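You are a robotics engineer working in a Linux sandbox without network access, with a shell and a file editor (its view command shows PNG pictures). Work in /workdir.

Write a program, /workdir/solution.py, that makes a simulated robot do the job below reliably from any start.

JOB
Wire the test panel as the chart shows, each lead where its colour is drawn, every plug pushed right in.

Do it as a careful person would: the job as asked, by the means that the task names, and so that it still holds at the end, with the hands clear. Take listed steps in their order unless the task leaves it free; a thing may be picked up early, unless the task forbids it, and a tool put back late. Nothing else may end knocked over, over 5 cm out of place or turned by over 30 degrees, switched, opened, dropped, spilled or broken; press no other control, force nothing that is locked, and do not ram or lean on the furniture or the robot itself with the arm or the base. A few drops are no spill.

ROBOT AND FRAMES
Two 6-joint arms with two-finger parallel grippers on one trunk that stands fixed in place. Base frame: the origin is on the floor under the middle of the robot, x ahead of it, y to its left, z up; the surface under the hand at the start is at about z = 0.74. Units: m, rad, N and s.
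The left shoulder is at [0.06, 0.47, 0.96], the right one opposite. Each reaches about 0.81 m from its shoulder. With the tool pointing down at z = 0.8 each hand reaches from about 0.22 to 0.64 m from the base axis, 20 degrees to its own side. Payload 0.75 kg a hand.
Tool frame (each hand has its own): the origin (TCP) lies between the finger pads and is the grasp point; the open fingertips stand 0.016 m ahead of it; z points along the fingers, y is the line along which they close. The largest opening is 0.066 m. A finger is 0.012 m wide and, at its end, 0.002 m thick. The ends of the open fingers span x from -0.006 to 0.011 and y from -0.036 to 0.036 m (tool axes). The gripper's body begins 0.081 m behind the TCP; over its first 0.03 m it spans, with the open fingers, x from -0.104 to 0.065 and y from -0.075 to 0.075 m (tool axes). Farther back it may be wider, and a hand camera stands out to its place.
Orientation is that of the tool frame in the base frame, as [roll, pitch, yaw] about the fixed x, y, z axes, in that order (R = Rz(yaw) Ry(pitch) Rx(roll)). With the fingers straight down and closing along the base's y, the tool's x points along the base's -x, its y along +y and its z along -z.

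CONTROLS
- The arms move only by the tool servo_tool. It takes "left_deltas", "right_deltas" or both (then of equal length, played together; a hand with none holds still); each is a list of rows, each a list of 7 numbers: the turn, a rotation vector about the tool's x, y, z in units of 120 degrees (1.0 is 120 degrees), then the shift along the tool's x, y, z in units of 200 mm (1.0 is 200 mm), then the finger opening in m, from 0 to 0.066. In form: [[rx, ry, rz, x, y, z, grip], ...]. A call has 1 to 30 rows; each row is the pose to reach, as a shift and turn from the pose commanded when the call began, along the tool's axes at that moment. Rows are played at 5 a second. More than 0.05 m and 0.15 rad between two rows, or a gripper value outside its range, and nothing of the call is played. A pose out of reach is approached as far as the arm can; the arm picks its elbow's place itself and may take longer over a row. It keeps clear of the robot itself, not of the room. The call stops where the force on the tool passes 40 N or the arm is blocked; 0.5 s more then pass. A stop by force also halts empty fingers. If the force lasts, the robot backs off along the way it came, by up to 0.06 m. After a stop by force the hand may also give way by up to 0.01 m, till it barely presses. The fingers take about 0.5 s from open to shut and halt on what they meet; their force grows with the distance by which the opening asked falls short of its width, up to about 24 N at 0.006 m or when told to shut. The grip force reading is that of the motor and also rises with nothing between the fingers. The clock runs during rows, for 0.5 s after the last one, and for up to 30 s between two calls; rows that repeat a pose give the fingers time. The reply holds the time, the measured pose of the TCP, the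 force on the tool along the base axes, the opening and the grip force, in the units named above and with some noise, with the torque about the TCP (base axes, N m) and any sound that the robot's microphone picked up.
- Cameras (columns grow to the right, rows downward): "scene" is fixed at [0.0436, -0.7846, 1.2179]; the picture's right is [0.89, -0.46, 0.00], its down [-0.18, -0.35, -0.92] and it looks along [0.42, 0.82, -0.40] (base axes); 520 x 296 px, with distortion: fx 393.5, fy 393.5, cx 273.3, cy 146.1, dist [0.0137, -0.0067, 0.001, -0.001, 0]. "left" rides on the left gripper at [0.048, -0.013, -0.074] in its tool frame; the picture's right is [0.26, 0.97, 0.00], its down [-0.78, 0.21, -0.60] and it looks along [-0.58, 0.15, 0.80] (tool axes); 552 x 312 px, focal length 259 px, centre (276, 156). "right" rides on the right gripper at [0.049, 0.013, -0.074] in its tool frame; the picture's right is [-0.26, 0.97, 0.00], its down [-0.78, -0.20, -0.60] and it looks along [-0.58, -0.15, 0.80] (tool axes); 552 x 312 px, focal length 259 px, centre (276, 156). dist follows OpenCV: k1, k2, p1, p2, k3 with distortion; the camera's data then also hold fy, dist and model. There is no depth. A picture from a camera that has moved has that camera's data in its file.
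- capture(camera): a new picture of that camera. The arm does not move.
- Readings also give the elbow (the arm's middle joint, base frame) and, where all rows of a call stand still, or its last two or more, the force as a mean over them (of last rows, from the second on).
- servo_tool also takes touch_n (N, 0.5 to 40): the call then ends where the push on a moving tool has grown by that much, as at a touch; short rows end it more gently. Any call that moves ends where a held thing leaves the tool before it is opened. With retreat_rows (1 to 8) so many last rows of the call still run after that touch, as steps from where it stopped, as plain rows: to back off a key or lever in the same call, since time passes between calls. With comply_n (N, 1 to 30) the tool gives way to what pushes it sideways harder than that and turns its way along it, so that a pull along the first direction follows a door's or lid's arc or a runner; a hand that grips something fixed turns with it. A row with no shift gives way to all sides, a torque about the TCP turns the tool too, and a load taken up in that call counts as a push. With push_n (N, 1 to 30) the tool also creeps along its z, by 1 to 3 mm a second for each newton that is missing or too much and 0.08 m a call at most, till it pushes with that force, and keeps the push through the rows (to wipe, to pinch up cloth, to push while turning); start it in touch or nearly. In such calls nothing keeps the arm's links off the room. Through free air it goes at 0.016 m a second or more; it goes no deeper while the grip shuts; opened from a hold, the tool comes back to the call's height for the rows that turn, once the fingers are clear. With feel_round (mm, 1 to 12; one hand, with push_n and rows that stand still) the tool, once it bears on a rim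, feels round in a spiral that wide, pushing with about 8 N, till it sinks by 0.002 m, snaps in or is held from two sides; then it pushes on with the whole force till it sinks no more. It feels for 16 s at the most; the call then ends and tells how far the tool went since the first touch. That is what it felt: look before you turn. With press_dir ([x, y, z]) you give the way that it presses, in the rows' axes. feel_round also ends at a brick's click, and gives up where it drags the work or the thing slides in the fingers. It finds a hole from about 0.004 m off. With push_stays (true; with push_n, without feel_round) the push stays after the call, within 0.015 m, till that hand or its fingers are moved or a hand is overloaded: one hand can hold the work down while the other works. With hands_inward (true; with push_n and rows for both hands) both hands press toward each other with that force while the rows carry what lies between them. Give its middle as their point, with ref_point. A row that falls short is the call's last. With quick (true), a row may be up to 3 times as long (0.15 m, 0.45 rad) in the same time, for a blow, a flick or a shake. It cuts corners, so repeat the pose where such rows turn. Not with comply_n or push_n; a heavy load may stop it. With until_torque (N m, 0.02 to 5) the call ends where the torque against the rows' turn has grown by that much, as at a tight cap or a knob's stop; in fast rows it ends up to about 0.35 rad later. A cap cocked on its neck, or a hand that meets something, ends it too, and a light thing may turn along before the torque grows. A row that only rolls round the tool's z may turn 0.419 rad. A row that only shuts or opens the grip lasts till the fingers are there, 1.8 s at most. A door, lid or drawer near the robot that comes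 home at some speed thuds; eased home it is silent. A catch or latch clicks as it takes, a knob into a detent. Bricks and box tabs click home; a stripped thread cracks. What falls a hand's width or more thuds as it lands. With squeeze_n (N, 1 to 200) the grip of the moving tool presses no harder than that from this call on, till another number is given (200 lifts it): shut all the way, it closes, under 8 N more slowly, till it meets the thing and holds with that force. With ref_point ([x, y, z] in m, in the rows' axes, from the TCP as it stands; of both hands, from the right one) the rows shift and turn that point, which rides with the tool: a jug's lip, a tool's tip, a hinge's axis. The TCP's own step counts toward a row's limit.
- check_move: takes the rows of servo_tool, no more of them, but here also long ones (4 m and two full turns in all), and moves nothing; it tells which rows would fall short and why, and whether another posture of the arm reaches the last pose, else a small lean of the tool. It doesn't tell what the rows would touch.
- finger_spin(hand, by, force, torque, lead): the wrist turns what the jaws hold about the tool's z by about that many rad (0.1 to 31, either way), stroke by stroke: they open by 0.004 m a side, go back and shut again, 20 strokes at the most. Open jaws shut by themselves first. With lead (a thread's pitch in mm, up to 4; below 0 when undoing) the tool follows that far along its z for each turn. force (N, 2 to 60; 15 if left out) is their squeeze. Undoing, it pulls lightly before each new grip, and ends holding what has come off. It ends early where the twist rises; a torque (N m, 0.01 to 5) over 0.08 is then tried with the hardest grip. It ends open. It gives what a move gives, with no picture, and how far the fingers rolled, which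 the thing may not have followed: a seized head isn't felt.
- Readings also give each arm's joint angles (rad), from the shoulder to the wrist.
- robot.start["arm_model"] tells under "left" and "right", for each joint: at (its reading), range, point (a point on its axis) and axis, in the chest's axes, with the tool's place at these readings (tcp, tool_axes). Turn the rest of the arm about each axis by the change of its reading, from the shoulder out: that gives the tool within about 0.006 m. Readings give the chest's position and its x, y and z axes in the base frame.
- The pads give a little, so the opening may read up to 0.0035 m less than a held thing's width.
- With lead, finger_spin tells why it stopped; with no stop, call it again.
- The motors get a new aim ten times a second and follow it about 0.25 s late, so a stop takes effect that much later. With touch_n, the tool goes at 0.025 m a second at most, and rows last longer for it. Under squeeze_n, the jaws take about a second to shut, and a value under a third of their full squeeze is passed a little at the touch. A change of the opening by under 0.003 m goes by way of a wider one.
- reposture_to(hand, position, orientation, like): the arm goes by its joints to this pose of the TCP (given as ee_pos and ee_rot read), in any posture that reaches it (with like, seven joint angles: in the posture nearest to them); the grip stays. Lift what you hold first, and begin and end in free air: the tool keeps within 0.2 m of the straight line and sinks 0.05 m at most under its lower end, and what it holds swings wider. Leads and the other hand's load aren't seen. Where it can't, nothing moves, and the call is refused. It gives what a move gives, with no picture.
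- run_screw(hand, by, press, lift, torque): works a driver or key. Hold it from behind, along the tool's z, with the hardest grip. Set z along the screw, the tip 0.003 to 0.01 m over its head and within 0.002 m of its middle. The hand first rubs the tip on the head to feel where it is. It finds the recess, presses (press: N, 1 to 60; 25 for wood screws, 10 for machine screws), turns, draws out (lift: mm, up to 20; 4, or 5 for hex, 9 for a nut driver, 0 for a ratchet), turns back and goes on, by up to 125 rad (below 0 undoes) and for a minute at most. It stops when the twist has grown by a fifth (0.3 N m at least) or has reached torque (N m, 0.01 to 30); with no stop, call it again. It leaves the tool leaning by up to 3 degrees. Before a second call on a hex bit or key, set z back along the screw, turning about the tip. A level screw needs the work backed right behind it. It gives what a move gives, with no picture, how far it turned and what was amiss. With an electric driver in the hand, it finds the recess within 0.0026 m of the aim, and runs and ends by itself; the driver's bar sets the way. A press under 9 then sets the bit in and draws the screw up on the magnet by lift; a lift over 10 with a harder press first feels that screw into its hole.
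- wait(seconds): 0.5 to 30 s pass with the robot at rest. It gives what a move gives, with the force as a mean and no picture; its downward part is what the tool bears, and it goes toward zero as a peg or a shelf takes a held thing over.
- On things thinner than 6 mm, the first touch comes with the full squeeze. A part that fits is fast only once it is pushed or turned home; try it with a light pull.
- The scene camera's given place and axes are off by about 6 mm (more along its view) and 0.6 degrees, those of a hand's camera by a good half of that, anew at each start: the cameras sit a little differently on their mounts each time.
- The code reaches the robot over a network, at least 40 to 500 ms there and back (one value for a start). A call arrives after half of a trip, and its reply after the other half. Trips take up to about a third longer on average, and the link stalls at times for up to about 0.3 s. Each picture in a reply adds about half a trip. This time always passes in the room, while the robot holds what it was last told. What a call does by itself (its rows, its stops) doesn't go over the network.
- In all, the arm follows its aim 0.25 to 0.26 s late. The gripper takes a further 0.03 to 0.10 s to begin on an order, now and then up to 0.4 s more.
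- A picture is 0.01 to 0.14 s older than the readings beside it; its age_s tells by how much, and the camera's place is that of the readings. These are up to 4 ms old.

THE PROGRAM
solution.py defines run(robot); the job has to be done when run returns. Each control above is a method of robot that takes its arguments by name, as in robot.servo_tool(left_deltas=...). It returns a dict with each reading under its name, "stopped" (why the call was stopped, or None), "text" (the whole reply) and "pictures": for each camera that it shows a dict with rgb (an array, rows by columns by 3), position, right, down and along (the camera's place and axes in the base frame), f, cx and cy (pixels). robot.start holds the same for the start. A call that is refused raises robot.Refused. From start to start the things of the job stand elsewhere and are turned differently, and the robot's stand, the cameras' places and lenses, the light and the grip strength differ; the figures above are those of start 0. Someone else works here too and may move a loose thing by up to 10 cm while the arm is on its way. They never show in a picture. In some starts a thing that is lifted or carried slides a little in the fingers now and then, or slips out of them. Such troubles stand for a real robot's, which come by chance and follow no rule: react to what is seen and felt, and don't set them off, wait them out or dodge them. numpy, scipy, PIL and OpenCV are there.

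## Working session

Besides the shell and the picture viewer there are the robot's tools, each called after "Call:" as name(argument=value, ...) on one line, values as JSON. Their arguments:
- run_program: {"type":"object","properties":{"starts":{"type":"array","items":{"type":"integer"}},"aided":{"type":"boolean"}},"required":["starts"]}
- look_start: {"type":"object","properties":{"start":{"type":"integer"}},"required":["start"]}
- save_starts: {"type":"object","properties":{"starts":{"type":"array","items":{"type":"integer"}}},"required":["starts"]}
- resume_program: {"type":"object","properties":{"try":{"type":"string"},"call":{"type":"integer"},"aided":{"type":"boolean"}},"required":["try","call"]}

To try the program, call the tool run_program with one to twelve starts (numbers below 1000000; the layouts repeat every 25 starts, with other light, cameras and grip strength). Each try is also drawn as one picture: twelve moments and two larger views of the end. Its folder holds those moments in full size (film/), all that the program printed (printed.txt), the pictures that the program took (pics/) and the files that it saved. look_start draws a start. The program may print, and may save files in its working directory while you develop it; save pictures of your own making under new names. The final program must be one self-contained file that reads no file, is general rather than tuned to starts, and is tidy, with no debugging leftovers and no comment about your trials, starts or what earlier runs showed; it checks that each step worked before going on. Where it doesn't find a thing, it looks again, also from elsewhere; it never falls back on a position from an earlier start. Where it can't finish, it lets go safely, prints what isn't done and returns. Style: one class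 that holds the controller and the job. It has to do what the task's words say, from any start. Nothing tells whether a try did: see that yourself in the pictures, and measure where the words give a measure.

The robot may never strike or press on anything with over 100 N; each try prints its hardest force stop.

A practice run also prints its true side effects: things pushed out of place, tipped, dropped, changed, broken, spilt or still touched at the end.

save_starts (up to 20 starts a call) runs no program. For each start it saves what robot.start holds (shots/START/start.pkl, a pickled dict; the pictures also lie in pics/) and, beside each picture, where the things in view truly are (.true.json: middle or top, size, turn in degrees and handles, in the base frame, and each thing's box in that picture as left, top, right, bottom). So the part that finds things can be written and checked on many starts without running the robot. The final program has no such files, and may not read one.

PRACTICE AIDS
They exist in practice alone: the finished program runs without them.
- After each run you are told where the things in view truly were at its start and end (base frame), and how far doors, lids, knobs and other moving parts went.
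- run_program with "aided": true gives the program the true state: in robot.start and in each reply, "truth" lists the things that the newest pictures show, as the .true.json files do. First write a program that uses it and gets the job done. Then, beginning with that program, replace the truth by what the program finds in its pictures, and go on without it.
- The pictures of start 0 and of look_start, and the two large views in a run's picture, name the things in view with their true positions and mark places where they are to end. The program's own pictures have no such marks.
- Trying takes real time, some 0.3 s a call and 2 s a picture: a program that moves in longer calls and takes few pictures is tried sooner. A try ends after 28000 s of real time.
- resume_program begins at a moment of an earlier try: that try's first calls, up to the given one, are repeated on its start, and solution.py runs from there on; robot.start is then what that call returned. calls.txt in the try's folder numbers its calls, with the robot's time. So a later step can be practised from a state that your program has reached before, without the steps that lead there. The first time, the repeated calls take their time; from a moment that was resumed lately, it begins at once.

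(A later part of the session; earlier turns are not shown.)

```bash
cd /workdir && sed -n 1,520p wiring.py
```

```text
"""Wires the test panel as its chart shows, using the two hand cameras."""
from itertools import islice, product
from types import SimpleNamespace

import cv2
import numpy as np
from scipy.optimize import least_squares
from scipy.spatial import cKDTree
from scipy.spatial.transform import Rotation

HANDS = ("left", "right")
UP = np.array([0.0, 0.0, 1.0])
JOINTS = [0, 1, 3, 4, 5, 6]
OPEN = 0.066
EASY = np.array([0, 0, 0, 0, 1, 0])

# The panel, in its own frame: x away from its front, y to the left, z = 0 on its face.
SOCKETS = np.array([[0.056 * row, 0.038 * k, 0.0]
                    for row, ks in ((1, (3, 2, 0.5, -0.5, -2, -3)),
                                    (0, (3, 2, 1, 0, -1, -2, -3)),
                                    (-1, (3, 2, 0, -2, -3))) for k in ks])
RING = 0.0075
FACE = np.array([0.088, 0.142])
PANEL_HEIGHT = 0.042
TEXEL = 0.0005
# The space kept free for the chart behind the panel: its front at the face's level, half width, top.
CHART = (0.135, 0.19, 0.19)

# A plug, by the distance from the tip of its pin.
PIN, BARREL, PLUG = 0.0155, 0.042, 0.052
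RADIUS = 0.0059
MIDDLE = (PIN + BARREL) / 2
# Points of its outline: distance from the tip, radius, angle round the axis, end (or 0), weight.
OUTLINE = np.array(
    [[s, r, side * np.pi / 2, 0, weight] for side in (-1, 1) for s, r, weight in
     [(s, RADIUS, 1.0) for s in np.linspace(PIN + 0.002, BARREL - 0.002, 8)]
     + [(s, 0.0018, 0.4) for s in (0.005, 0.009, 0.013)]
     + [(BARREL + 0.01 * s, 0.0039 - 0.0012 * s, 0.6) for s in (0.25, 0.55, 0.85)]]
    + [[s, RADIUS - 0.0002, angle, end, 1.0] for s, end in ((PIN, -1), (BARREL, 1))
       for angle in (-1.05, -0.85, -0.65, 0.65, 0.85, 1.05)]
    + [[PIN, RADIUS - 0.0002, angle, -1, 0.7] for angle in (-0.45, 0.45)]
    + [[0.0, 0.0004, angle, -1, 1.0] for angle in (-0.3, 0.3)])

# The outline of an open finger's end in the tool frame.
FINGER = np.array([[0.016, 0.0504, -0.02], [0.0091, 0.0332, 0.016],
                   [-0.0008, 0.0329, 0.0155], [-0.0133, 0.0362, -0.02]])

# The hand's parts, each from one cross-section to another: x from, x to, y from, y to, z.
FINGER_PARTS = [((-0.001, 0.009, 0, 0.002, 0.016), (-0.025, 0.027, 0.003, 0.021, -0.045)),
                ((-0.025, 0.025, 0.004, 0.022, -0.056), (-0.02, 0.02, 0.006, 0.026, -0.08))]
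BODY_PARTS = [((-0.023, 0.023, -0.075, 0.075, -0.081), (-0.023, 0.023, -0.075, 0.075, -0.103)),
              ((-0.03, 0.03, -0.025, 0.025, -0.12), (-0.03, 0.03, -0.03, 0.03, -0.22)),
              ((-0.098, -0.055, -0.026, 0.026, -0.095), (-0.105, -0.06, -0.026, 0.026, -0.125)),
              ((0.047, 0.062, -0.022, 0.022, -0.073), (0.05, 0.065, -0.022, 0.022, -0.092))]
# The place between the pads where a barrel is held, and the openings used round a plug.
PINCH = np.array([0.004, 0.0, 0.0098])
AROUND, CLEAR = 0.03, 0.022
# How a hanging plug is taken, in degrees: its angle to the fingers, and the slant across them
# that lets its cable pass beside the gripper's motor.
HANGING, SLANT = 44, 24
# Where on its pin a plug is held for the other hand to take it.
PIN_HOLD = 0.005
# The height over the panel's face at which the hands clear the cables.
ABOVE = 0.15
# How far apart the rear ends of a lead's plugs may be held.
SPAN = 0.22

# How far each joint's command leads its reading: at rest, and more or less while it turns.
LEAD = np.array([0.0, -0.006, 0.0, -0.002, -0.002, 0.0, 0.002, 0.0125, 0.007, 0.004, 0.004, 0.002])
LEAD_SPREAD = np.array([0.001, 0.004, 0.003, 0.006, 0.004, 0.006, 0.001, 0.003, 0.002, 0.002, 0.002, 0.001])
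# How far each joint gives way under a torque, in rad per N m.
SOFTNESS = np.array([0.006, 0.0065, 0.004, 0.008, 0.008, 0.008])
# Spread of the joint offsets, the wrist's flex and the camera's mount.
CALIBRATION = np.array([0.025, 0.008, 0.008, 0.06, 0.05, 0.05, 0.012, 0.015, 0.003]
                       + [0.004] * 3 + [0.005] * 3)


def unit(v):
    return v / np.linalg.norm(v, axis=-1, keepdims=True)


def turn(vector):
    return cv2.Rodrigues(np.asarray(vector, float))[0]


def turn_of(matrix):
    return Rotation.from_matrix(matrix).as_rotvec()


def about_z(a):
    c, s = np.cos(a), np.sin(a)
    return np.array([[c, -s, 0], [s, c, 0], [0, 0, 1]])


def about_y(a):
    c, s = np.cos(a), np.sin(a)
    return np.array([[c, 0, s], [0, 1, 0], [-s, 0, c]])


def leaning(azimuth, tilt, camera_up=False):
    """Tool axes with the fingers tilted from straight down toward an azimuth (degrees)."""
    axes = about_z(np.radians(azimuth)) @ about_y(np.pi - np.radians(tilt))
    return axes @ about_z(np.pi) if camera_up else axes


def sample(image, uv):
    """Bilinear samples of an image at an array of pixel places."""
    flat = np.asarray(uv, np.float32).reshape(-1, 2)
    count = len(flat)
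    flat = np.pad(flat, ((0, -count % 256), (0, 0))).reshape(-1, 256, 2)
    out = cv2.remap(image, flat, None, cv2.INTER_LINEAR, borderMode=cv2.BORDER_REPLICATE)
    return out.reshape((-1,) + image.shape[2:])[:count].reshape(uv.shape[:-1] + image.shape[2:])


def skin(parts):
    """Points about a centimetre apart on the surface of parts of the hand."""
    points = []
    for first, last in np.array(parts):
        levels = int(abs(last[4] - first[4]) / 0.011) + 2
        for level, (x0, x1, y0, y1, z) in enumerate(np.linspace(first, last, levels)):
            xs, ys = (np.linspace(a, b, int((b - a) / 0.012) + 2) for a, b in ((x0, x1), (y0, y1)))
            points += [(x, y, z) for x in xs for y in ys
                       if level == 0 or x in (xs[0], xs[-1]) or y in (ys[0], ys[-1])]
    return np.array(points)


class Trouble(Exception):
    """A step did not work out."""


class Wiring:
    def __init__(self, robot):
        self.robot = robot
        self.reply = robot.start
        self.arms = {hand: self.describe_arm(hand) for hand in HANDS}
        self.panel = None
        self.texture = None
        self.marks = None
        self.leads = []
        self.seated = {}
        self.snaps = 0
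        self.random = np.random.default_rng(0)
        self.skins = skin(FINGER_PARTS), skin(BODY_PARTS)

    def mark(self, name):
        """Hook for development."""

    def note(self, *words, **things):
        """Hook for development."""

    # ------------------------------------------------------------------ arm model

    def describe_arm(self, hand):
        start = self.robot.start
        model = start["arm_model"][hand]
        points = np.array(model["point"])
        upper = points[3] - points[1]
        arm = SimpleNamespace(
            name=hand, side=-model["axis"][0][2], limits=np.array(model["range"])[JOINTS].T,
            shoulder=points[1] + np.round(start["chest position"], 3),
            upper=np.linalg.norm(upper), fore=np.linalg.norm(points[5] - points[3]),
            hand=np.linalg.norm(model["tcp"] - points[5]),
            bend=np.arctan2(np.cross(UP, upper) @ model["axis"][1], upper[2]) - model["at"][1],
            calibration=np.zeros(len(CALIBRATION)), spread=np.diag(CALIBRATION ** 2),
            lead=LEAD.copy(), lead_spread=np.diag(LEAD_SPREAD ** 2), drift=np.zeros(6), grip=OPEN,
            white=np.ones(3, np.float32), held=None)
        position, axes = self.reading(arm)
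        picture = start["pictures"][hand]
        arm.mount = (axes.T @ (picture["position"] - position), axes.T @ self.camera_axes(picture))
        arm.q = np.array(model["at"])[JOINTS]
        arm.command = (position, axes)
        return arm

    def reading(self, arm):
        return (np.array(self.reply[arm.name + "_ee_pos"]),
                Rotation.from_euler("xyz", self.reply[arm.name + "_ee_rot"]).as_matrix())

    @staticmethod
    def camera_axes(picture):
        u, _, v = np.linalg.svd(np.array([picture[k] for k in ("right", "down", "along")]).T)
        return u @ v

    @staticmethod
    def links(arm, q):
        """Elbow, wrist and TCP, and the axes of the forearm, the wrist and the tool."""
        waist = about_z(-arm.side * q[0])
        fore = waist @ about_y(q[1] + q[2])
        wrist = fore @ about_z(-arm.side * q[3])
        tool = wrist @ about_y(q[4]) @ about_z(-arm.side * q[5])
        elbow = arm.shoulder + arm.upper * (waist @ about_y(q[1] + arm.bend))[:, 2]
        centre = elbow + arm.fore * fore[:, 2]
        return elbow, centre, centre + arm.hand * tool[:, 2], fore, wrist, tool

    def forward(self, arm, q):
        links = self.links(arm, q)
        return links[2], links[5]

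    @staticmethod
    def inverse(arm, position, axes):
        """The joint angles of both wrist postures for a pose; none if it is too far."""
        reach = position - arm.hand * axes[:, 2] - arm.shoulder
        cosine = (reach @ reach - arm.upper ** 2 - arm.fore ** 2) / (2 * arm.upper * arm.fore)
        if abs(cosine) > 1:
            return []
        fold = np.arccos(cosine)
        waist = np.arctan2(reach[1], reach[0])
        lift = (np.arctan2(np.hypot(reach[0], reach[1]), reach[2])
                - np.arctan2(arm.fore * np.sin(fold), arm.upper + arm.fore * cosine))
        w = (about_z(waist) @ about_y(lift + fold)).T @ axes
        return [np.array([-arm.side * waist, lift - arm.bend, fold + arm.bend,
                          -arm.side * np.arctan2(f * w[1, 2], f * w[0, 2]),
                          f * np.arccos(np.clip(w[2, 2], -1, 1)),
                          -arm.side * np.arctan2(f * w[2, 1], -f * w[2, 0])]) for f in (1, -1)]

    def joint_error(self, arm, q, calibration):
        """True minus read joint angles: offsets, and the wrist's flex under the hand's weight."""
        _, _, _, fore, wrist, tool = self.links(arm, q)
        torque = np.cross(0.08 * tool[:, 2] - 0.01 * tool[:, 0], -8.3 * UP)
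        load = np.array([-arm.side * fore[:, 2], wrist[:, 1], -arm.side * tool[:, 2]]) @ torque
        return calibration[:6] + np.r_[0, 0, 0, calibration[6:9] * load]

    def tool_at(self, arm, q, calibration=None):
        calibration = arm.calibration if calibration is None else calibration
        return self.forward(arm, q + self.joint_error(arm, q, calibration))

    @staticmethod
    def camera_mount(arm, calibration=None):
        calibration = arm.calibration if calibration is None else calibration
        return arm.mount[0] + calibration[9:12], turn(calibration[12:]) @ arm.mount[1]

    def camera_at(self, arm, q, calibration=None):
        position, axes = self.tool_at(arm, q, calibration)
        offset, mounting = self.camera_mount(arm, calibration)
        return position + axes @ offset, axes @ mounting

    def tool(self, arm):
        """Where the tool truly is, as far as the model and the last picture tell."""
        position, axes = self.tool_at(arm, arm.q)
        return position + arm.drift[:3], turn(arm.drift[3:]) @ axes

    def postures(self, arm, position, axes, margin=0.1):
        """Joint readings at which the tool truly has this pose."""
        found = []
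        for true in self.inverse(arm, position - arm.drift[:3], turn(-arm.drift[3:]) @ axes):
            q = true - self.joint_error(arm, true, arm.calibration)
            q = true - self.joint_error(arm, q, arm.calibration)
            if (q > arm.limits[0] + margin).all() and (q < arm.limits[1] - margin).all() \
                    and q[2] > 0.45:
                found.append(q)
        return found

    def posture(self, arm, position, axes, near=None, margin=0.03):
        near = arm.q if near is None else near
        found = self.postures(arm, position, axes, margin)
        if not found:
            raise Trouble(f"the {arm.name} arm cannot reach {np.round(position, 3)}")
        return min(found, key=lambda q: np.abs(q - near).sum())

    # --------------------------------------------------------------------- motion

    def call(self, name, **arguments):
        reply = getattr(self.robot, name)(**arguments)
        self.snaps += "snap" in str(reply.get("heard"))
        if name != "capture":
            self.reply = reply
            for arm in self.arms.values():
                coarse = np.array(reply[arm.name + "_joint angles"])[JOINTS]
                arm.q = self.joints_of(arm, *self.reading(arm), coarse)
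        return reply

    def joints_of(self, arm, position, axes, near):
        found = [q for q in self.inverse(arm, position, axes) if np.abs(q - near).max() < 0.1]
        return found[0] if found else near

    def other(self, arm):
        return next(other for other in self.arms.values() if other is not arm)

    def play(self, poses, **options):
        """Commands lists of poses, given by hand, in one call."""
        arms = [self.arms[hand] for hand in poses]
        for arm in arms:
            position, axes = arm.command
            options[arm.name + "_deltas"] = [
                [float(v) for v in np.r_[turn_of(axes.T @ r) / np.radians(120),
                                         axes.T @ (p - position) / 0.2, arm.grip]]
                for p, r in poses[arm.name]]
        reply = self.call("servo_tool", **options)
        for arm in arms:
            arm.command = self.reading(arm) if reply["stopped"] else poses[arm.name][-1]
        short = [arm for arm in arms if any(arm.name in key and "out of reach" in key for key in reply)]
        for arm in short:
            arm.command = self.reading(arm)
        if reply["stopped"] or short:
            raise Trouble("an arm did not get to its goal")

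    def aims(self, arm, path, push):
        """Joint commands that lead a path by the friction and by a push downward, and the last senses."""
        sense, moved_to, aims = np.zeros(6), arm.q, [self.joints_of(arm, *arm.command, arm.q)]
        for q in path:
            moving = np.abs(q - moved_to) > 8e-4
            sense, moved_to = np.where(moving, np.sign(q - moved_to), sense), np.where(moving, q, moved_to)
            aims.append(q + arm.lead[:6] + sense * arm.lead[6:])
            if push:
                aims[-1] -= push * SOFTNESS * self.jacobian(arm, q, PINCH)[2]
        return np.array(aims), sense

    def rows_needed(self, arm, first, last, speed):
        for count in range(1, 200):
            part = [self.forward(arm, q) for q in np.linspace(first, last, count + 1)]
            if all(np.linalg.norm(a[0] - b[0]) < min(0.045, speed / 5 + 0.012)
                   and np.trace(a[1].T @ b[1]) > 1 + 2 * np.cos(0.14) for a, b in zip(part, part[1:])):
                break
        return count

    def follow(self, paths, speed=0.2, hold=0, push=None):
        """Moves through equally many joint readings for each hand given, and learns from free moves."""
        arms = [self.arms[hand] for hand in paths]
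        starts = [arm.q for arm in arms]
        aims, senses = zip(*(self.aims(arm, paths[arm.name], push) for arm in arms))
        rows = []
        for first, last in zip(np.stack(aims, axis=1), np.stack(aims, axis=1)[1:]):
            count = max(self.rows_needed(arm, a, b, speed) for arm, a, b in zip(arms, first, last))
            rows += list(np.linspace(first, last, count + 1)[1:])
        rows += [rows[-1]] * hold
        for part in np.array_split(rows, (len(rows) + 27) // 28):
            self.play({arm.name: [self.forward(arm, q) for q in part[:, k]] for k, arm in enumerate(arms)})
        if push is None:
            for arm, aim, sense, start in zip(arms, aims, senses, starts):
                self.learn_lead(arm, aim[-1] - arm.q, sense, np.abs(arm.q - start))

    def jacobian(self, arm, q, point=np.zeros(3)):
        """How a point of the tool shifts and the tool turns with each joint."""
        position, axes = self.forward(arm, q)
        poses = [self.forward(arm, q + change) for change in 1e-5 * np.eye(6)]
        return np.array([np.r_[p - position + (r - axes) @ point, turn_of(r @ axes.T)] for p, r in poses]).T / 1e-5

    def learn_lead(self, arm, lead, sense, way):
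        """Updates how far the commands must lead the joints from where a free move ended."""
        arm.lead_spread[:6, :6] += np.diag(LEAD_SPREAD[:6] ** 2) * min(0.01 + way.max(), 0.5)
        inverse = np.linalg.pinv(self.jacobian(arm, arm.q), 0.01)
        noise = inverse @ np.diag([0.0003] * 3 + [0.004] * 3) ** 2 @ inverse.T
        noise += np.diag(np.where((sense != 0) & (way > 0.0015), 0.001 + min(0.02 * way.max(), 0.004), 0.02) ** 2)
        model = np.c_[np.eye(6), np.diag(sense)]
        gain = arm.lead_spread @ model.T @ np.linalg.inv(model @ arm.lead_spread @ model.T + noise)
        arm.lead = arm.lead + gain @ np.clip(lead - model @ arm.lead, -0.02, 0.02)
        arm.lead_spread = arm.lead_spread - gain @ model @ arm.lead_spread

    def line(self, arm, position, axes=None, speed=0.12, **options):
        """Moves the tool along a straight line."""
        here, now = self.tool(arm)
        twist = turn_of(now.T @ (now if axes is None else axes))
        count = int(max(np.linalg.norm(position - here) * 5 / speed,
                        np.linalg.norm(twist) / 0.1)) + 1
        path = [arm.q]
        for share in np.arange(1, count + 1) / count:
            path.append(self.posture(arm, here + share * (position - here),
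                                     now @ turn(share * twist), path[-1]))
        self.follow({arm.name: path[1:]}, speed, **options)

    def swing(self, arm, q):
        """Moves by the joints, easing out at the end."""
        arm.drift = np.zeros(6)
        ease = min(0.5, 0.04 / max(np.abs(q - arm.q).max(), 1e-6))
        self.follow({arm.name: [q + (arm.q - q) * ease, q]})

    def set_grip(self, arm, opening, **options):
        arm.grip = opening
        self.play({arm.name: [arm.command]}, **options)
        return self.reply[arm.name + "_width"]

    # -------------------------------------------------------------------- cameras

    def look(self, arm):
        """Takes a picture, placed as well as the arm's model and the panel in it allow."""
        picture = self.call("capture", camera=arm.name)["pictures"][arm.name]
        axes = self.camera_axes(picture) @ arm.mount[1].T
        arm.q = self.joints_of(arm, picture["position"] - axes @ arm.mount[0], axes, arm.q)
        rgb = np.ascontiguousarray(picture["rgb"], dtype=np.float32)
        view = SimpleNamespace(arm=arm, q=arm.q, rgb=rgb, grey=rgb.mean(axis=2), f=picture["f"],
                               centre=np.array([picture["cx"], picture["cy"]]) - 0.5, fixed=False,
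                               opening=self.reply[arm.name + "_width"], misfit=None)
        view.smooth = cv2.GaussianBlur(rgb, (0, 0), 0.7)
        view.fingers = self.finger_mask(view).astype(np.float32)
        view.position, view.axes = self.camera_at(arm, arm.q)
        if self.texture is not None and (self.fix_on_panel(view) or self.fix_by_few(view)):
            offset, mounting = self.camera_mount(arm)
            axes, model = view.axes @ mounting.T, self.tool_at(arm, arm.q)
            arm.drift = np.r_[view.position - axes @ offset - model[0], turn_of(axes @ model[1].T)]
            view.fixed = True
        return view

    @staticmethod
    def project(view, points, shift=None):
        position, axes = view.position, view.axes
        if shift is not None:
            position, axes = position + shift[:3], turn(shift[3:]) @ axes
        local = (points - position) @ axes
        return local[..., :2] / np.maximum(local[..., 2:], 1e-3) * view.f + view.centre

    @staticmethod
    def rays(view, uv):
        flat = (np.asarray(uv, float) - view.centre) / view.f
        return np.concatenate([flat, np.ones_like(flat[..., :1])], axis=-1) @ view.axes.T

    def on_level(self, view, uv, height):
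        """Where the rays of pixels meet a level plane, and their depths there."""
        rays = self.rays(view, uv)
        depth = (height - view.position[2]) / np.minimum(rays[..., 2], -1e-3)
        return view.position + rays * depth[..., None], depth

    @staticmethod
    def inside(view, uv, margin=0):
        return ((uv >= margin) & (uv <= np.array(view.grey.shape[::-1]) - 1 - margin)).all(axis=-1)

    def hand_view(self, view):
        """The same picture with its camera placed in the tool frame."""
        local = SimpleNamespace(**vars(view))
        local.position, local.axes = self.camera_mount(view.arm)
        return local

    def finger_mask(self, view):
        """The pixels that the fingers may cover."""
        mask = np.zeros(view.grey.shape, np.uint8)
        local = self.hand_view(view)
        body = np.array([[0.011, 0.0, 0.018], [-0.003, 0.0, 0.018], [0.018, 0.019, -0.02],
                         [-0.016, 0.0, -0.02], [0.018, 0.0, -0.02], [-0.022, 0.0, -0.05]])
        base = np.array([[x, y, z] for x in (-0.02, 0.021) for y, z in
                         ((0.0, -0.03), (0.024, -0.028), (0.04, -0.04), (0.04, -0.06), (0.0, -0.06))])
        for side in (-1, 1):
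            for part in (body, base):
                uv = self.project(local, (part + [0, view.opening / 2, 0]) * [1, side, 1])
                cv2.fillConvexPoly(mask, cv2.convexHull(np.round(uv).astype(np.int32)), 1)
        return mask > 0

    # ---------------------------------------------------------------------- panel

    def on_panel(self, points, panel=None):
        panel = self.panel if panel is None else panel
        return points @ about_z(panel[3]).T + panel[:3]

    def find_rings(self, view):
        """Centres and long diameters of dark ellipses on a light ground."""
        grey = cv2.resize(view.grey, None, fx=2, fy=2, interpolation=cv2.INTER_CUBIC)
        shade = grey / (cv2.morphologyEx(grey, cv2.MORPH_CLOSE, np.ones((75, 75), np.uint8)) + 5)
        rings = []
        for level in (0.6, 0.45, 0.75):
            outlines, tree = cv2.findContours((shade < level).astype(np.uint8),
                                              cv2.RETR_CCOMP, cv2.CHAIN_APPROX_NONE)
            for outline, links in zip(outlines, tree[0] if outlines else []):
                if links[3] >= 0 or len(outline) < 24:
                    continue
                (u, v), (short, long), _ = cv2.fitEllipse(outline)
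                ring = np.array([u / 2 - 0.25, v / 2 - 0.25, long / 2])
                if 6 < short and long < min(100, 3.5 * short) \
                        and abs(cv2.contourArea(outline) / (np.pi * short * long / 4) - 1) < 0.035 \
                        and all(np.linalg.norm(ring[:2] - other[:2]) > 3 for other in rings):
                    rings.append(ring)
        return np.array(rings).reshape(-1, 3)

    @staticmethod
    def match_layout(flat, pixels, slack, tolerance):
        """Matches spots to the sockets: their numbers, their pixels and the mapping, or None.

        flat holds the spots as complex numbers, roughly to the panel's scale and turn.
        """
        layout = SOCKETS @ [1, 1j, 0]
        pairs = np.array([(a, b) for a in range(len(layout)) for b in range(len(layout))
                          if 0 < abs(layout[a] - layout[b]) < 0.08])
        guesses = {}
        for i, j in zip(*np.triu_indices(len(flat), 1)):
            factor = (flat[j] - flat[i]) / (layout[pairs[:, 1]] - layout[pairs[:, 0]])
            likely = (np.abs(np.log(np.abs(factor))) < slack) & (np.abs(np.angle(factor)) < 0.9)
            for k, a in zip(factor[likely], pairs[likely, 0]):
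                gaps = np.abs((flat[i] + k * (layout - layout[a]))[:, None] - flat)
                hits = np.where(gaps.min(axis=1) < 0.011 * abs(k))[0]
                if len(hits) >= 6:
                    guesses[tuple(hits), tuple(gaps.argmin(axis=1)[hits])] = len(hits)
        fits = []
        for numbers, which in sorted(guesses, key=guesses.get)[-40:]:
            mapping = cv2.findHomography(SOCKETS[list(numbers), :2], pixels[list(which)])[0]
            if mapping is not None:
                uv = cv2.perspectiveTransform(SOCKETS[None, :, :2], mapping)[0]
                gaps = np.linalg.norm(uv[:, None] - pixels, axis=2)
                hits = np.where(gaps.min(axis=1) < tolerance)[0]
                if len(set(gaps.argmin(axis=1)[hits])) == len(hits):
                    fits.append((hits, pixels[gaps.argmin(axis=1)[hits]], uv))
        fits.sort(key=lambda fit: -len(fit[0]))
        if not fits or len(fits[0][0]) < 7:
            return None
        numbers, places, uv = fits[0]
        if any(len(other[0]) == len(numbers) and np.abs(other[2] - uv)[numbers].max() > 10
               for other in fits[1:]):
            return None
        return fits[0]

    def match_rings(self, view):
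        """Tells which sockets a picture shows: their numbers and their pixels."""
        rings = self.find_rings(view)
        rays = self.rays(view, rings[:, :2])
        level = view.position[2] + rays[:, 2] * 2 * RING * view.f / rings[:, 2]
        pixels = rings[(rays[:, 2] < -0.2) & (np.abs(level - 0.8) < 0.09), :2]
        match = self.match_layout(self.on_level(view, pixels, 0.8)[0] @ [1, 1j, 0], pixels, 0.3, 1.5)
        return match and match[:2]

    def finger_outline(self, views):
        """Pixels on the edges of the open fingers' ends, each with the edge that it lies on."""
        light = np.percentile([view.grey for view in views], 80, axis=0).astype(np.float32)
        light = cv2.GaussianBlur(np.minimum(light, 170), (0, 0), 0.7)
        local = self.hand_view(views[0])
        edges = [(FINGER[a] * [1, side, 1], FINGER[a + 1] * [1, side, 1], side)
                 for side in (-1, 1) for a in range(3)]
        shares = (np.linspace(0.45, 0.92, 8), np.linspace(0.25, 0.75, 5), np.linspace(0.08, 0.55, 8))
        points = np.array([a + s * (b - a) for k, (a, b, _) in enumerate(edges) for s in shares[k % 3]])
        along = np.array([self.project(local, b) - self.project(local, a)
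                          for k, (a, b, _) in enumerate(edges) for _ in shares[k % 3]])
        normals = unit(along[:, ::-1] * [1, -1]) * -np.sign(points[:, 1:2])
        grid = np.arange(-0.012, 0.0121, 0.001)
        shifts = np.array(np.meshgrid(grid, grid[6:-6], grid)).reshape(3, -1).T
        uv = self.project(local, points - shifts[:, None])
        contrast = (sample(light, uv + 2 * normals) - sample(light, uv - 2 * normals)).mean(axis=1)
```

```bash
cd /workdir && sed -n 520,1010p wiring.py
```

```text
        contrast = (sample(light, uv + 2 * normals) - sample(light, uv - 2 * normals)).mean(axis=1)
        uv = uv[contrast.argmax()]
        steps = np.arange(-5, 5.01, 0.25)
        slope = np.gradient(sample(light, uv[:, None] + steps[:, None] * normals[:, None]), axis=1)
        weights = np.maximum(slope - 0.5 * slope.max(axis=1, keepdims=True), 0) + 1e-9
        places = uv + normals * (weights @ steps / weights.sum(axis=1))[:, None]
        return points, normals, places

    def calibrate(self, views):
        """Fits the panel's place and both arms' errors to the sockets and fingers seen."""
        outlines = {hand: self.finger_outline([v for v in views if v.arm.name == hand])
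                    for hand in HANDS}
        size = len(CALIBRATION)

        def residuals(x):
            out = []
            for k, hand in enumerate(HANDS):
                arm, calibration = self.arms[hand], x[4 + k * size:4 + (k + 1) * size]
                for view in views:
                    if view.arm is arm and view.rings:
                        view.position, view.axes = self.camera_at(arm, view.q, calibration)
                        uv = self.project(view, self.on_panel(SOCKETS[view.rings[0]], x[:4]))
                        out.append((uv - view.rings[1]).ravel() * 3 / np.sqrt(len(uv)))
                points, normals, places = outlines[hand]
                local = self.hand_view(next(v for v in views if v.arm is arm))
                local.position, local.axes = self.camera_mount(arm, calibration)
                out.append(((self.project(local, points) - places) * normals).sum(axis=1) * 0.7)
                out.append(calibration / CALIBRATION)
            return np.concatenate(out)

        fit = least_squares(residuals, np.r_[self.panel, np.zeros(2 * size)], loss="soft_l1",
                            x_scale=np.r_[[0.01] * 4, CALIBRATION, CALIBRATION], max_nfev=30)
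        self.panel = fit.x[:4]
        for k, hand in enumerate(HANDS):
            part = slice(4 + k * size, 4 + (k + 1) * size)
            self.arms[hand].calibration = fit.x[part].copy()
            self.arms[hand].spread = 4 * np.linalg.inv(fit.jac[:, part].T @ fit.jac[:, part])
        self.note("calibrated", self.panel, np.sqrt(np.mean(fit.fun ** 2)), np.abs(fit.fun).max())
        for view in views:
            view.position, view.axes = self.camera_at(view.arm, view.q)
            if view.rings:
                self.place_view(view, self.on_panel(SOCKETS[view.rings[0]]), view.rings[1],
                                np.diag([0.002] * 3 + [0.01] * 3) ** 2)

    def place_view(self, view, points, uv, spread, start=None):
        """Shifts a picture's camera so that known points fall on their pixels."""
        shift, prior = np.zeros(6) if start is None else start, np.linalg.inv(spread)
        for softness in (4.0, 2.0, 1.0, 0.5, 0.4, 0.4):
            base = self.project(view, points, shift)
            jacobian = np.stack([(self.project(view, points, shift + d) - base).ravel() / 1e-5
                                 for d in np.eye(6) * 1e-5], axis=1)
            gaps = np.linalg.norm(uv - base, axis=1)
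            weights = np.repeat(1 / (1 + (gaps / softness) ** 2) ** 2, 2) / (0.6 * softness) ** 2
            information = jacobian.T * weights @ jacobian + prior
            shift += np.linalg.solve(information,
                                     jacobian.T * weights @ (uv - base).ravel() - prior @ shift)
        view.position, view.axes = view.position + shift[:3], turn(shift[3:]) @ view.axes
        return shift, np.linalg.inv(information), gaps < 0.9

    def face_points(self):
        x, y = np.meshgrid(*(np.arange(-half, half, TEXEL) for half in FACE), indexing="ij")
        return np.stack([x, y, np.zeros_like(x)], axis=-1)

    def learn_texture(self, views):
        """Joins the pictures to a flat map of the panel's print, and picks marks on it."""
        points = self.on_panel(self.face_points())
        layers, weights = [], []
        for view in views:
            uv = self.project(view, points)
            flat = sample(view.grey, uv)
            free = cv2.erode((self.inside(view, uv) & (sample(
                self.finger_mask(view).astype(np.float32), uv) == 0)).astype(np.uint8), np.ones((9, 9)))
            paper = cv2.GaussianBlur(cv2.morphologyEx(flat, cv2.MORPH_CLOSE, np.ones((41, 41))), (0, 0), 6)
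            layers.append(flat / (paper + 1))
            sight = view.position - points
            weights.append(free * (sight[..., 2] / np.linalg.norm(sight, axis=2) ** 3) ** 2)
        layers, weights = np.array(layers), np.array(weights)
        order = layers.argsort(axis=0)
        share = np.take_along_axis(weights, order, 0).cumsum(axis=0)
        median = np.take_along_axis(np.take_along_axis(layers, order, 0),
                                    (share >= share[-1] / 2).argmax(axis=0)[None], 0)
        weights = weights * np.exp(-((layers - median) / 0.25) ** 2)
        total = weights.sum(axis=0)
        self.texture = np.where(total > 0, (layers * weights).sum(axis=0) / (total + 1e-12),
                                1).astype(np.float32)
        usable = cv2.erode((total > 0).astype(np.uint8), np.ones((37, 37)), borderValue=0)
        for socket in SOCKETS:
            cv2.circle(usable, tuple(int(v) for v in ((socket[:2] + FACE) / TEXEL)[::-1]), 24, 0, -1)
        corners = cv2.goodFeaturesToTrack(cv2.GaussianBlur(self.texture, (0, 0), 1.5), 70, 0.04, 20,
                                          mask=usable, blockSize=17)[:, 0, ::-1]
        self.marks = np.vstack([SOCKETS, np.c_[corners * TEXEL - FACE, np.zeros(len(corners))]])

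    def match_marks(self, view, reach):
        """Finds the panel's marks within some pixels of where they are expected."""
        height, width = view.grey.shape
        corners = np.array([[0, 0], [0.05, 0], [0.05, 0.05], [0, 0.05]])
        centre = np.clip(((self.on_level(view, [width / 2, height / 8], self.panel[2])[0]
                           - self.panel[:3]) @ about_z(self.panel[3]))[:2], -FACE, FACE)
        local = (self.on_panel(np.c_[corners + centre, np.zeros(4)]) - view.position) @ view.axes
        plane = np.c_[(local[1] - local[0]) / 0.05, (local[3] - local[0]) / 0.05, local[0]]
        plane = plane @ [[0, TEXEL, -FACE[0] - centre[0]], [TEXEL, 0, -FACE[1] - centre[1]], [0, 0, 1]]
        lens = np.array([[3 * view.f, 0, 3 * view.centre[0] + 1], [0, 3 * view.f, 3 * view.centre[1] + 1],
                         [0, 0, 1]])
        drawn = cv2.warpPerspective(self.texture, lens @ plane, (3 * width, 3 * height), borderValue=1)
        drawn = cv2.GaussianBlur(cv2.resize(drawn, (width, height), interpolation=cv2.INTER_AREA), (0, 0), 0.8)
        grey = cv2.GaussianBlur(view.grey, (0, 0), 0.6)
        covered = self.finger_mask(view)
        points, places = [], []
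        for number, point in enumerate(self.on_panel(self.marks)):
            sight = view.position - point
            depth = -sight @ view.axes[:, 2]
            if number in self.seated or depth < 0.04 or sight[2] < 0.2 * np.linalg.norm(sight):
                continue
            uv = self.project(view, point)
            box = self.project(view, point + 0.009 * np.array([[1, 0, 0], [0, 1, 0], [0.7, 0.7, 0], [0.7, -0.7, 0]]))
            a, b = np.clip(np.abs(box - uv).max(axis=0), 5, 26).astype(int)
            u, v = np.round(uv).astype(int)
            if not (a < u < width - a - 1 and b < v < height - b - 1) \
                    or covered[v - b:v + b + 1, u - a:u + a + 1].mean() > 0.1:
                continue
            left, top = max(u - a - reach, 0), max(v - b - reach, 0)
            score = cv2.matchTemplate(grey[top:v + b + reach + 1, left:u + a + reach + 1],
                                      drawn[v - b:v + b + 1, u - a:u + a + 1], cv2.TM_CCOEFF_NORMED)
            _, best, _, (i, j) = cv2.minMaxLoc(score)
            if best > 0.72 and 0 < i < score.shape[1] - 1 and 0 < j < score.shape[0] - 1:
                patch = score[j - 1:j + 2, i - 1:i + 2]
                slope = np.array([patch[1, 2] - patch[1, 0], patch[2, 1] - patch[0, 1]]) / 2
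                cross = (patch[2, 2] + patch[0, 0] - patch[0, 2] - patch[2, 0]) / 4
                bend = np.array([[patch[1, 2] + patch[1, 0] - 2 * best, cross],
                                 [cross, patch[2, 1] + patch[0, 1] - 2 * best]]) - 1e-4 * np.eye(2)
                fine = np.clip(-np.linalg.solve(bend, slope), -1, 1)
                points.append(point)
                places.append(uv + [left + i + a - u, top + j + b - v] + fine)
        return np.array(points).reshape(-1, 3), np.array(places).reshape(-1, 2)

    def fix_on_panel(self, view):
        """Places a picture by the panel's print, and lets the arm's model learn from it."""
        arm = view.arm
        guess = (view.position, view.axes)
        columns = []
        for change in np.diag(CALIBRATION * 1e-3):
            position, axes = self.camera_at(arm, view.q, arm.calibration + change)
            columns.append(np.r_[position - guess[0], turn_of(axes @ guess[1].T)] / change.max())
        jacobian = np.array(columns).T
        spread = jacobian @ arm.spread @ jacobian.T + np.diag([0.0015] * 3 + [0.007] * 3) ** 2
        points, uv = next(filter(None, (self.agreeing_marks(view, reach, 4 * spread) for reach in (14, 32))), ([], []))
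        start = np.r_[view.position - guess[0], turn_of(view.axes @ guess[1].T)]
        view.position, view.axes = guess
        if not len(points):
            return False
        shift, remaining, good = self.place_view(view, points, uv, spread, start)
        gain = arm.spread @ jacobian.T @ np.linalg.inv(spread)
        trust = min(1, 12 / (shift @ np.linalg.solve(spread, shift)))
        arm.calibration = arm.calibration + 0.5 * trust * gain @ shift
        arm.spread = arm.spread - 0.3 * trust * gain @ (spread - remaining) @ gain.T
        self.note("fix", arm.name, good.sum(), len(points), 1000 * shift[:3], np.degrees(shift[3:]),
                  np.sqrt(np.mean((self.project(view, points) - uv) ** 2)))
        return True

    def agreeing_marks(self, view, reach, spread):
        """Turns a picture's camera onto the marks found within a reach; gives those that agree, or None."""
        guess = (view.position, view.axes)
        points, uv = self.match_marks(view, reach)
        gaps = uv - self.project(view, points)
        votes = np.linalg.norm(gaps[:, None] - gaps, axis=2) < 4
        if len(points) >= 4 and votes.sum(axis=1).max() >= 4:
            agreed = votes[votes.sum(axis=1).argmax()]
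            ray = unit(self.rays(view, uv[agreed])).mean(axis=0)
            view.axes = turn(np.cross(ray, unit(points[agreed] - view.position).mean(axis=0))) @ view.axes
            self.place_view(view, points, uv, spread)
            points, uv = self.match_marks(view, 4)
            if len(points) >= 4:
                self.place_view(view, points, uv, spread)
                good = np.linalg.norm(self.project(view, points) - uv, axis=1) < 1.2
                if good.sum() >= max(4, 0.55 * len(good)):
                    return points[good], uv[good]
        view.position, view.axes = guess
        return None

    def fix_by_few(self, view):
        """Places a picture as the last one was, corrected by whatever marks it shows."""
        position, axes = self.tool(view.arm)
        offset, mounting = self.camera_mount(view.arm)
        view.position, view.axes = guess = position + axes @ offset, axes @ mounting
        points, uv = self.match_marks(view, 9)
        if len(points) >= 2:
            good = self.place_view(view, points, uv, np.diag([0.001] * 3 + [0.004] * 3) ** 2)[2]
            self.note("few", view.arm.name, good.sum(), len(good), 1000 * (view.position - guess[0]))
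            if good.sum() >= max(2, 0.6 * len(good)):
                return True
        view.position, view.axes = guess
        return False

    def park(self, arm):
        q = self.posture(arm, np.array([0.3, 0.38 * arm.side, 1.0]), leaning(0, 0), EASY)
        if self.texture is None:
            self.swing(arm, q)
        else:
            self.travel({arm.name: q})

    def look_from(self, arm, position, axes):
        """Takes a picture from a pose, or from the nearest one toward the shoulder in reach."""
        inward = unit((arm.shoulder - position) * [1, 1, 0])
        while not self.postures(arm, position, axes) and position @ inward < arm.shoulder @ inward:
            position = position + 0.01 * inward
        self.swing(arm, self.posture(arm, position, axes, EASY))
        return self.look(arm)

    def survey(self):
        """Finds the panel, calibrates both arms on it and maps its print."""
        views = []

        def glance(arm, position, axes):
            view = self.look_from(arm, position, axes)
            view.rings = self.match_rings(view)
            views.append(view)
            self.note("glance", arm.name, view.rings and view.rings[0])
            return view

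        left, right = self.arms["left"], self.arms["right"]
        self.park(right)
        for x, y in ((0.36, 0.05), (0.40, 0.12), (0.32, -0.03), (0.30, 0.15), (0.26, 0.05)):
            view = glance(left, np.array([x, y, 0.98]), leaning(-45, 0))
            if view.rings:
                break
        else:
            raise Trouble("the panel was not found")
        numbers, uv = view.rings
        self.panel = least_squares(
            lambda x: (self.project(view, self.on_panel(SOCKETS[numbers], x)) - uv).ravel(),
            np.r_[self.on_level(view, uv, 0.8)[0].mean(axis=0), 0]).x
        for arm in (left, right):
            for azimuth, tilt, up, offset in ((10, 15, False, (-0.12, 0.02, 0.14)),
                                              (45, 5, False, (-0.06, 0.07, 0.14)),
                                              (75, 15, False, (-0.02, 0.12, 0.13)),
                                              (100, 20, True, (-0.01, 0.0, 0.16)),
                                              (90, 45, True, (0.01, 0.07, 0.15))):
                glance(arm, self.panel[:3] + np.array(offset) * [1, arm.side, 1],
                       leaning(-arm.side * azimuth, tilt, up))
            self.park(arm)
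        self.calibrate(views)
        self.learn_white(views)
        self.learn_texture([view for view in views if view.rings])
        return views

    # ---------------------------------------------------------------------- chart

    def learn_white(self, views):
        """Takes each camera's colour cast from the panel's white face."""
        points = self.on_panel(self.face_points()[::8, ::8])
        for arm in self.arms.values():
            pixels = []
            for view in views:
                if view.arm is arm:
                    uv = self.project(view, points)
                    pixels.append(sample(view.rgb, uv)[self.inside(view, uv)])
            pixels = np.vstack(pixels)
            pixels = pixels[(pixels.min(axis=1) > 130) & (pixels.max(axis=1) < 245)]
            arm.white = np.median(pixels / pixels.mean(axis=1, keepdims=True), axis=0).astype(np.float32)

    def chart_dots(self, view):
        """The colours drawn on the chart's sockets, for those that a picture shows."""
        tint = view.smooth / view.arm.white
        strong = (np.ptp(tint, axis=2) > 0.2 * tint.max(axis=2) + 10).astype(np.uint8)
        strong = cv2.morphologyEx(strong, cv2.MORPH_OPEN, cv2.getStructuringElement(cv2.MORPH_ELLIPSE, (7, 7)))
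        _, _, stats, pixels = cv2.connectedComponentsWithStats(strong)
        pixels = pixels[(stats[:, 2:4].max(axis=1) < 26) & (stats[:, 4] > 0.6 * stats[:, 2] * stats[:, 3])]
        board = about_z(self.panel[3]) @ about_y(-1.1)
        rays = self.rays(view, pixels) @ board
        behind = (self.on_panel(np.array([FACE[0] + 0.05, 0, 0])) - view.position) @ board[:, 2]
        ahead = rays[:, 2] < -0.3
        flat = (rays[ahead] * behind / rays[ahead, 2:]) @ [1, 1j, 0]
        match = self.match_layout(flat, pixels[ahead], 0.7, 2.0)
        if not match or len(match[0]) < 9:
            return {}
        covered = cv2.dilate(self.finger_mask(view).astype(np.float32), np.ones((9, 9)))
        around = np.array([(u, v) for u in (-1.5, 0, 1.5) for v in (-1.5, 0, 1.5)])
        paper = np.percentile(sample(view.grey, match[1][:, None] + 8 * around), 85)
        return {number: np.median(sample(view.rgb, uv + around), axis=0) / view.arm.white * 230 / paper
                for number, uv in enumerate(match[2])
                if self.inside(view, uv, 6) and sample(covered, uv) == 0}

    def read_chart(self):
        """Reads from the chart which two sockets each colour joins."""
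        seen = {}
        for hand, azimuth, tilt, offset in (
                ("left", 0, 25, (-0.04, 0.05, 0.18)), ("left", -20, 40, (-0.06, 0.06, 0.17)),
                ("left", -20, 30, (-0.04, 0.12, 0.19)), ("left", -10, 35, (-0.08, 0.0, 0.2)),
                ("right", 20, 40, (-0.06, -0.06, 0.17)), ("right", 0, 25, (-0.04, -0.05, 0.18))):
            arm = self.take_turn(hand)
            view = self.look_from(arm, self.on_panel(np.array(offset)), leaning(azimuth, tilt))
            for number, colour in self.chart_dots(view).items():
                seen.setdefault(number, []).append(colour)
            if len(seen) < len(SOCKETS):
                continue
            colours = {number: np.median(seen[number], axis=0) for number in seen}
            gaps = sorted((np.linalg.norm(colours[a] - colours[b]), a, b)
                          for a in colours for b in colours if a < b)
            self.leads = []
            for gap, a, b in gaps:
                if gap < 40 and a in colours and b in colours:
                    colour = (colours.pop(a) + colours.pop(b)) / 2
                    self.leads.append(SimpleNamespace(sockets=(a, b), colour=colour.astype(np.float32),
                                                      place=None))
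            if not colours:
                return
        raise Trouble("the chart could not be read")

    def take_turn(self, hand):
        """Moves the other arm out of this one's way."""
        for arm in self.arms.values():
            if arm.name != hand and arm.side * self.tool(arm)[0][1] < 0.35:
                self.park(arm)
        return self.arms[hand]

    # ---------------------------------------------------------------------- plugs

    def outline(self, view, tip, axis):
        """Pixels, outward normals and weights of the outline of plugs (the axis points rearward)."""
        along, radius, angle, end, weight = OUTLINE.T
        tip, axis = tip[..., None, :], axis[..., None, :]
        ahead = ((view.position - tip) * axis).sum(axis=-1)
        toward = view.position - tip - ahead[..., None] * axis
        distance = np.linalg.norm(toward, axis=-1)
        toward = toward / distance[..., None]
        aside = np.cross(axis, toward)
        angle = np.where(end == 0, np.sign(angle) * np.arccos(np.minimum(radius / distance, 1)),
                         np.where(end * (ahead - along) > 0, np.pi - angle, angle))[..., None]
        radial = np.cos(angle) * toward + np.sin(angle) * aside
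        points = tip + along[:, None] * axis + radius[:, None] * radial
        tangent = np.where(end[:, None] == 0, axis, np.cross(axis, radial))
        uv = self.project(view, points)
        normals = unit((self.project(view, points + 1e-4 * tangent) - uv)[..., ::-1] * [1, -1] + 1e-9)
        outward = uv - self.project(view, tip + np.clip(along - end, PIN + 0.008, BARREL - 0.008)[:, None] * axis)
        outward = np.where(end[:, None] == 0, self.project(view, points + 1e-4 * radial) - uv, outward)
        normals *= np.sign((normals * outward).sum(axis=-1, keepdims=True))
        past = np.clip(along, PIN, BARREL) - along
        hidden = (past * (ahead - along) > 0) & (np.abs(past) * distance < RADIUS * np.abs(ahead - along))
        return uv, normals, weight * ~hidden * self.inside(view, uv, 2)

    def outline_score(self, view, tip, axis, reach=1.5):
        """How much of such an outline the picture shows, from 0 to 1."""
        uv, normals, weights = self.outline(view, tip, axis)
        step = np.linalg.norm(sample(view.smooth, uv + reach * normals)
                              - sample(view.smooth, uv - reach * normals), axis=-1)
        return (weights * step / (step + 25)).sum(axis=-1) / OUTLINE[:, 4].sum()

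    def fit_plug(self, views, tip, axis, spread):
        """Moves a guessed plug onto the edges in pictures.

        The spread is that of the barrel's middle and of the axis, as a 6 x 6 matrix.
        """
        start = np.r_[tip + MIDDLE * axis, axis]
        prior = np.linalg.inv(spread + 1e-12 * np.eye(6))
        prior[3:, 3:] += 1e4 * np.outer(axis, axis)
        state, steps = start.copy(), np.arange(-6, 6.01, 0.5)
        for softness in (3.0, 2.0, 1.5, 1.0, 0.8, 0.6, 0.6):
            trials = state + np.vstack([np.zeros(6), 1e-5 * np.eye(6)])
            axes = unit(trials[:, 3:])
            information, pull, support = prior.copy(), prior @ (start - state), []
            for view in views:
                uv, normals, weights = self.outline(view, trials[:, :3] - MIDDLE * axes, axes)
                jacobian = ((uv[1:] - uv[0]) * normals[0]).sum(axis=-1).T / 1e-5
                profile = sample(view.smooth, uv[0, :, None] + steps[:, None] * normals[0, :, None])
                slope = np.linalg.norm(profile[:, 2:] - profile[:, :-2], axis=-1)
                peak = (slope[:, 1:-1] >= slope[:, 2:]) & (slope[:, 1:-1] >= slope[:, :-2])
                merit = peak * np.sqrt(slope[:, 1:-1]) * np.exp(-0.25 * (steps[2:-2] / softness) ** 2)
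                best = merit.argmax(axis=1)
                a, b, c = (slope[np.arange(len(best)), best + k] for k in range(3))
                gaps = steps[best + 2] + np.clip(0.25 * (c - a) / (2 * b - a - c + 1e-6), -0.25, 0.25)
                sure = weights[0] * b ** 2 / (b ** 2 + 50) / (1 + (gaps / softness) ** 2) ** 2
                information += jacobian.T * sure @ jacobian / softness ** 2
                pull += jacobian.T @ (sure * gaps) / softness ** 2
                support.append(sure.sum() / OUTLINE[:, 4].sum())
            state += np.linalg.solve(information, pull)
        axis = unit(state[3:])
        return SimpleNamespace(tip=state[:3] - MIDDLE * axis, middle=state[:3], axis=axis,
                               support=np.array(support), spread=np.linalg.inv(information))

    def likeness(self, view, lead):
        """For each pixel, how much it looks like a lead's colour in some light or shade."""
        if view.misfit is None:
            pixels = view.smooth / view.arm.white
            brightness = pixels.max(axis=2) + 40
            view.misfit = {}
            for other in self.leads:
                colour = other.colour
                shade = np.clip(pixels @ colour / (colour @ colour), 0.4 if colour.min() > 150 else 0.15, 1.25)
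                gap = pixels - shade[..., None] * colour
                gap -= np.clip(gap.mean(axis=2, keepdims=True), 0, 12)
                view.misfit[other.sockets] = np.sqrt(np.einsum("ijk,ijk->ij", gap, gap)) / brightness
        own = view.misfit[lead.sockets]
        rival = np.min([misfit for key, misfit in view.misfit.items() if key != lead.sockets], axis=0)
        like = np.exp(-(own / 0.13) ** 2) / (1 + np.exp(np.clip((own - rival) / 0.02 - 2, -9, 9)))
        return like.astype(np.float32)

    def behind_panel(self, eye, points):
        eye, points = ((p - self.panel[:3]) @ about_z(self.panel[3]) for p in (eye, points))
        share = np.clip(points[..., 2:] / (points[..., 2:] - eye[2] - 1e-9), 0, 1)
        crossing = np.abs(points + share * (eye - points))[..., :2]
        return (points[..., 2] < 0) & (crossing < FACE).all(axis=-1)

    def hidden(self, view, points):
        """Which points a picture cannot show, being outside it or behind a finger or the panel."""
        uv = self.project(view, points)
        return (~self.inside(view, uv, 2) | (sample(view.fingers, uv) > 0)
                | self.behind_panel(view.position, points))

    @staticmethod
    def find_bars(view, like):
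        """Short bars of a colour: strength, pixel, angle and width of each, the strongest first."""
        bars = []
        for width in (9, 12, 16, 21, 28):
            small, tone = (cv2.resize(image, None, fx=8 / width, fy=8 / width, interpolation=cv2.INTER_AREA)
                           for image in (view.smooth, like))
            tone = cv2.blur(tone, (5, 5))
            rows, columns = np.nonzero(tone > 0.35)
            if not len(rows):
                continue
            small = cv2.GaussianBlur(small, (0, 0), 0.8)
            spots = np.c_[columns, rows].astype(np.float32)
            angles = np.arange(12) * np.pi / 12
            strength = []
            for angle in angles:
                along, across = np.array([[np.cos(angle), np.sin(angle)], [-np.sin(angle), np.cos(angle)]])
                offsets = np.array([-3.5, 0, 3.5])[:, None, None] * along + np.array([-6, -2, 2, 6])[:, None] * across
                c = sample(small, spots[:, None, None] + offsets)
                gaps = c[:, :, [0, 0, 3, 3]] - c[:, :, [1, 2, 1, 2]]
                edge = np.sqrt(np.einsum("ijkl,ijkl->ijk", gaps, gaps).min(axis=2))
                strength.append((edge / (edge + 30)).mean(axis=1))
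            merit = np.zeros(tone.shape, np.float32)
            merit[rows, columns] = np.max(strength, axis=0) * tone[rows, columns]
            peaks = ((merit == cv2.dilate(merit, np.ones((7, 7)))) & (merit > 0.12))[rows, columns]
            bars += [(merit[rows[k], columns[k]], (spots[k] + 0.5) * width / 8 - 0.5,
                      angles[np.argmax([row[k] for row in strength])], width) for k in np.nonzero(peaks)[0]]
        return sorted(bars, key=lambda bar: -bar[0])

    def plug_merit(self, views, likes, middle, axis):
        """How well pictures bear out plugs of a colour, one number for each picture."""
        merits = []
        for view, like in zip(views, likes):
            aside = unit(np.cross(axis, view.position - middle))
            spots = np.array([(s, side) for s in (-0.009, 0, 0.009) for side in (-0.003, 0.003)]
                             + [(s - MIDDLE, 0) for s in (0.046, 0.05, 0.055, 0.004, 0.008, 0.011)])
            points = middle[:, None] + spots[:, :1] * axis[:, None] + spots[:, 1:] * aside[:, None]
            tone = sample(like, self.project(view, points))
            merit = tone[:, :6].mean(axis=1) * (self.outline_score(view, middle - MIDDLE * axis, axis)
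                                                + 0.2 * (tone[:, 6:9] - tone[:, 9:]).mean(axis=1))
            merits.append(np.where(self.hidden(view, points[:, :6]).mean(axis=1) > 0.4, 0.15, merit))
        return np.array(merits)

    def find_plugs(self, views, lead, near=None):
        """Finds a lead's plugs, lying loose or else near a place, in pictures from different places."""
        likes = [self.likeness(view, lead) * (view.fingers == 0) for view in views]
        floor = self.panel[2] - PANEL_HEIGHT
        taken = self.on_panel(SOCKETS[list(self.seated)] + [0, 0, MIDDLE - PIN])
        guesses = []
        for view, like in zip(views, likes):
            count = 0
            for _, uv, angle, width in self.find_bars(view, like):
                ray = self.rays(view, uv)
                middles = view.position + ray * (2 * RADIUS * view.f / width * np.arange(0.7, 1.5, 0.015))[:, None]
                local = (middles - self.panel[:3]) @ about_z(self.panel[3])
                low = np.where((np.abs(local[:, :2]) < FACE).all(axis=1), self.panel[2], floor - 0.012)
                keep = (middles[:, 2] > low) & (local[:, 2] < 0.08) & (local[:, 0] < 0.2)
                if near is not None:
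                    keep = np.linalg.norm(middles - near, axis=1) < 0.1
                keep &= (np.linalg.norm(middles[:, None] - taken, axis=2) > 0.009).all(axis=1)
                middles = middles[keep]
                if not len(middles):
                    continue
                tones = sum(np.where(self.hidden(v, middles), 0.4, sample(tone, self.project(v, middles)))
                            for v, tone in zip(views, likes)) - 0.2 * np.abs(middles[:, 2] - floor - RADIUS)
                middles = middles[np.argsort(-tones)[:12]]
                along = self.rays(view, uv + [np.cos(angle), np.sin(angle)]) - ray
                along = unit(along - unit(ray) * (along @ unit(ray)))
                swings = np.radians(np.r_[-60:61:20, 120:241:20])[:, None]
                axes = np.cos(swings) * along + np.sin(swings) * unit(ray)
                axes = axes[axes[:, 2] > -0.5]
                middles, axes = np.repeat(middles, len(axes), axis=0), np.tile(axes, (len(middles), 1))
                merits = self.plug_merit(views, likes, middles, axes).mean(axis=0)
                guesses.append((merits.max(), middles[merits.argmax()], axes[merits.argmax()]))
                count += 1
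                if count == 12:
                    break
        plugs = []
        for _, middle, axis in sorted(guesses, key=lambda guess: -guess[0])[:8]:
            trials = [self.refine_plug(views, likes, middle, way * axis, 0.004, 0.2) for way in (1, -1)]
            plugs.append(max(trials, key=lambda plug: plug.merit))
        found = []
        for plug in sorted(plugs, key=lambda plug: -plug.merit):
```

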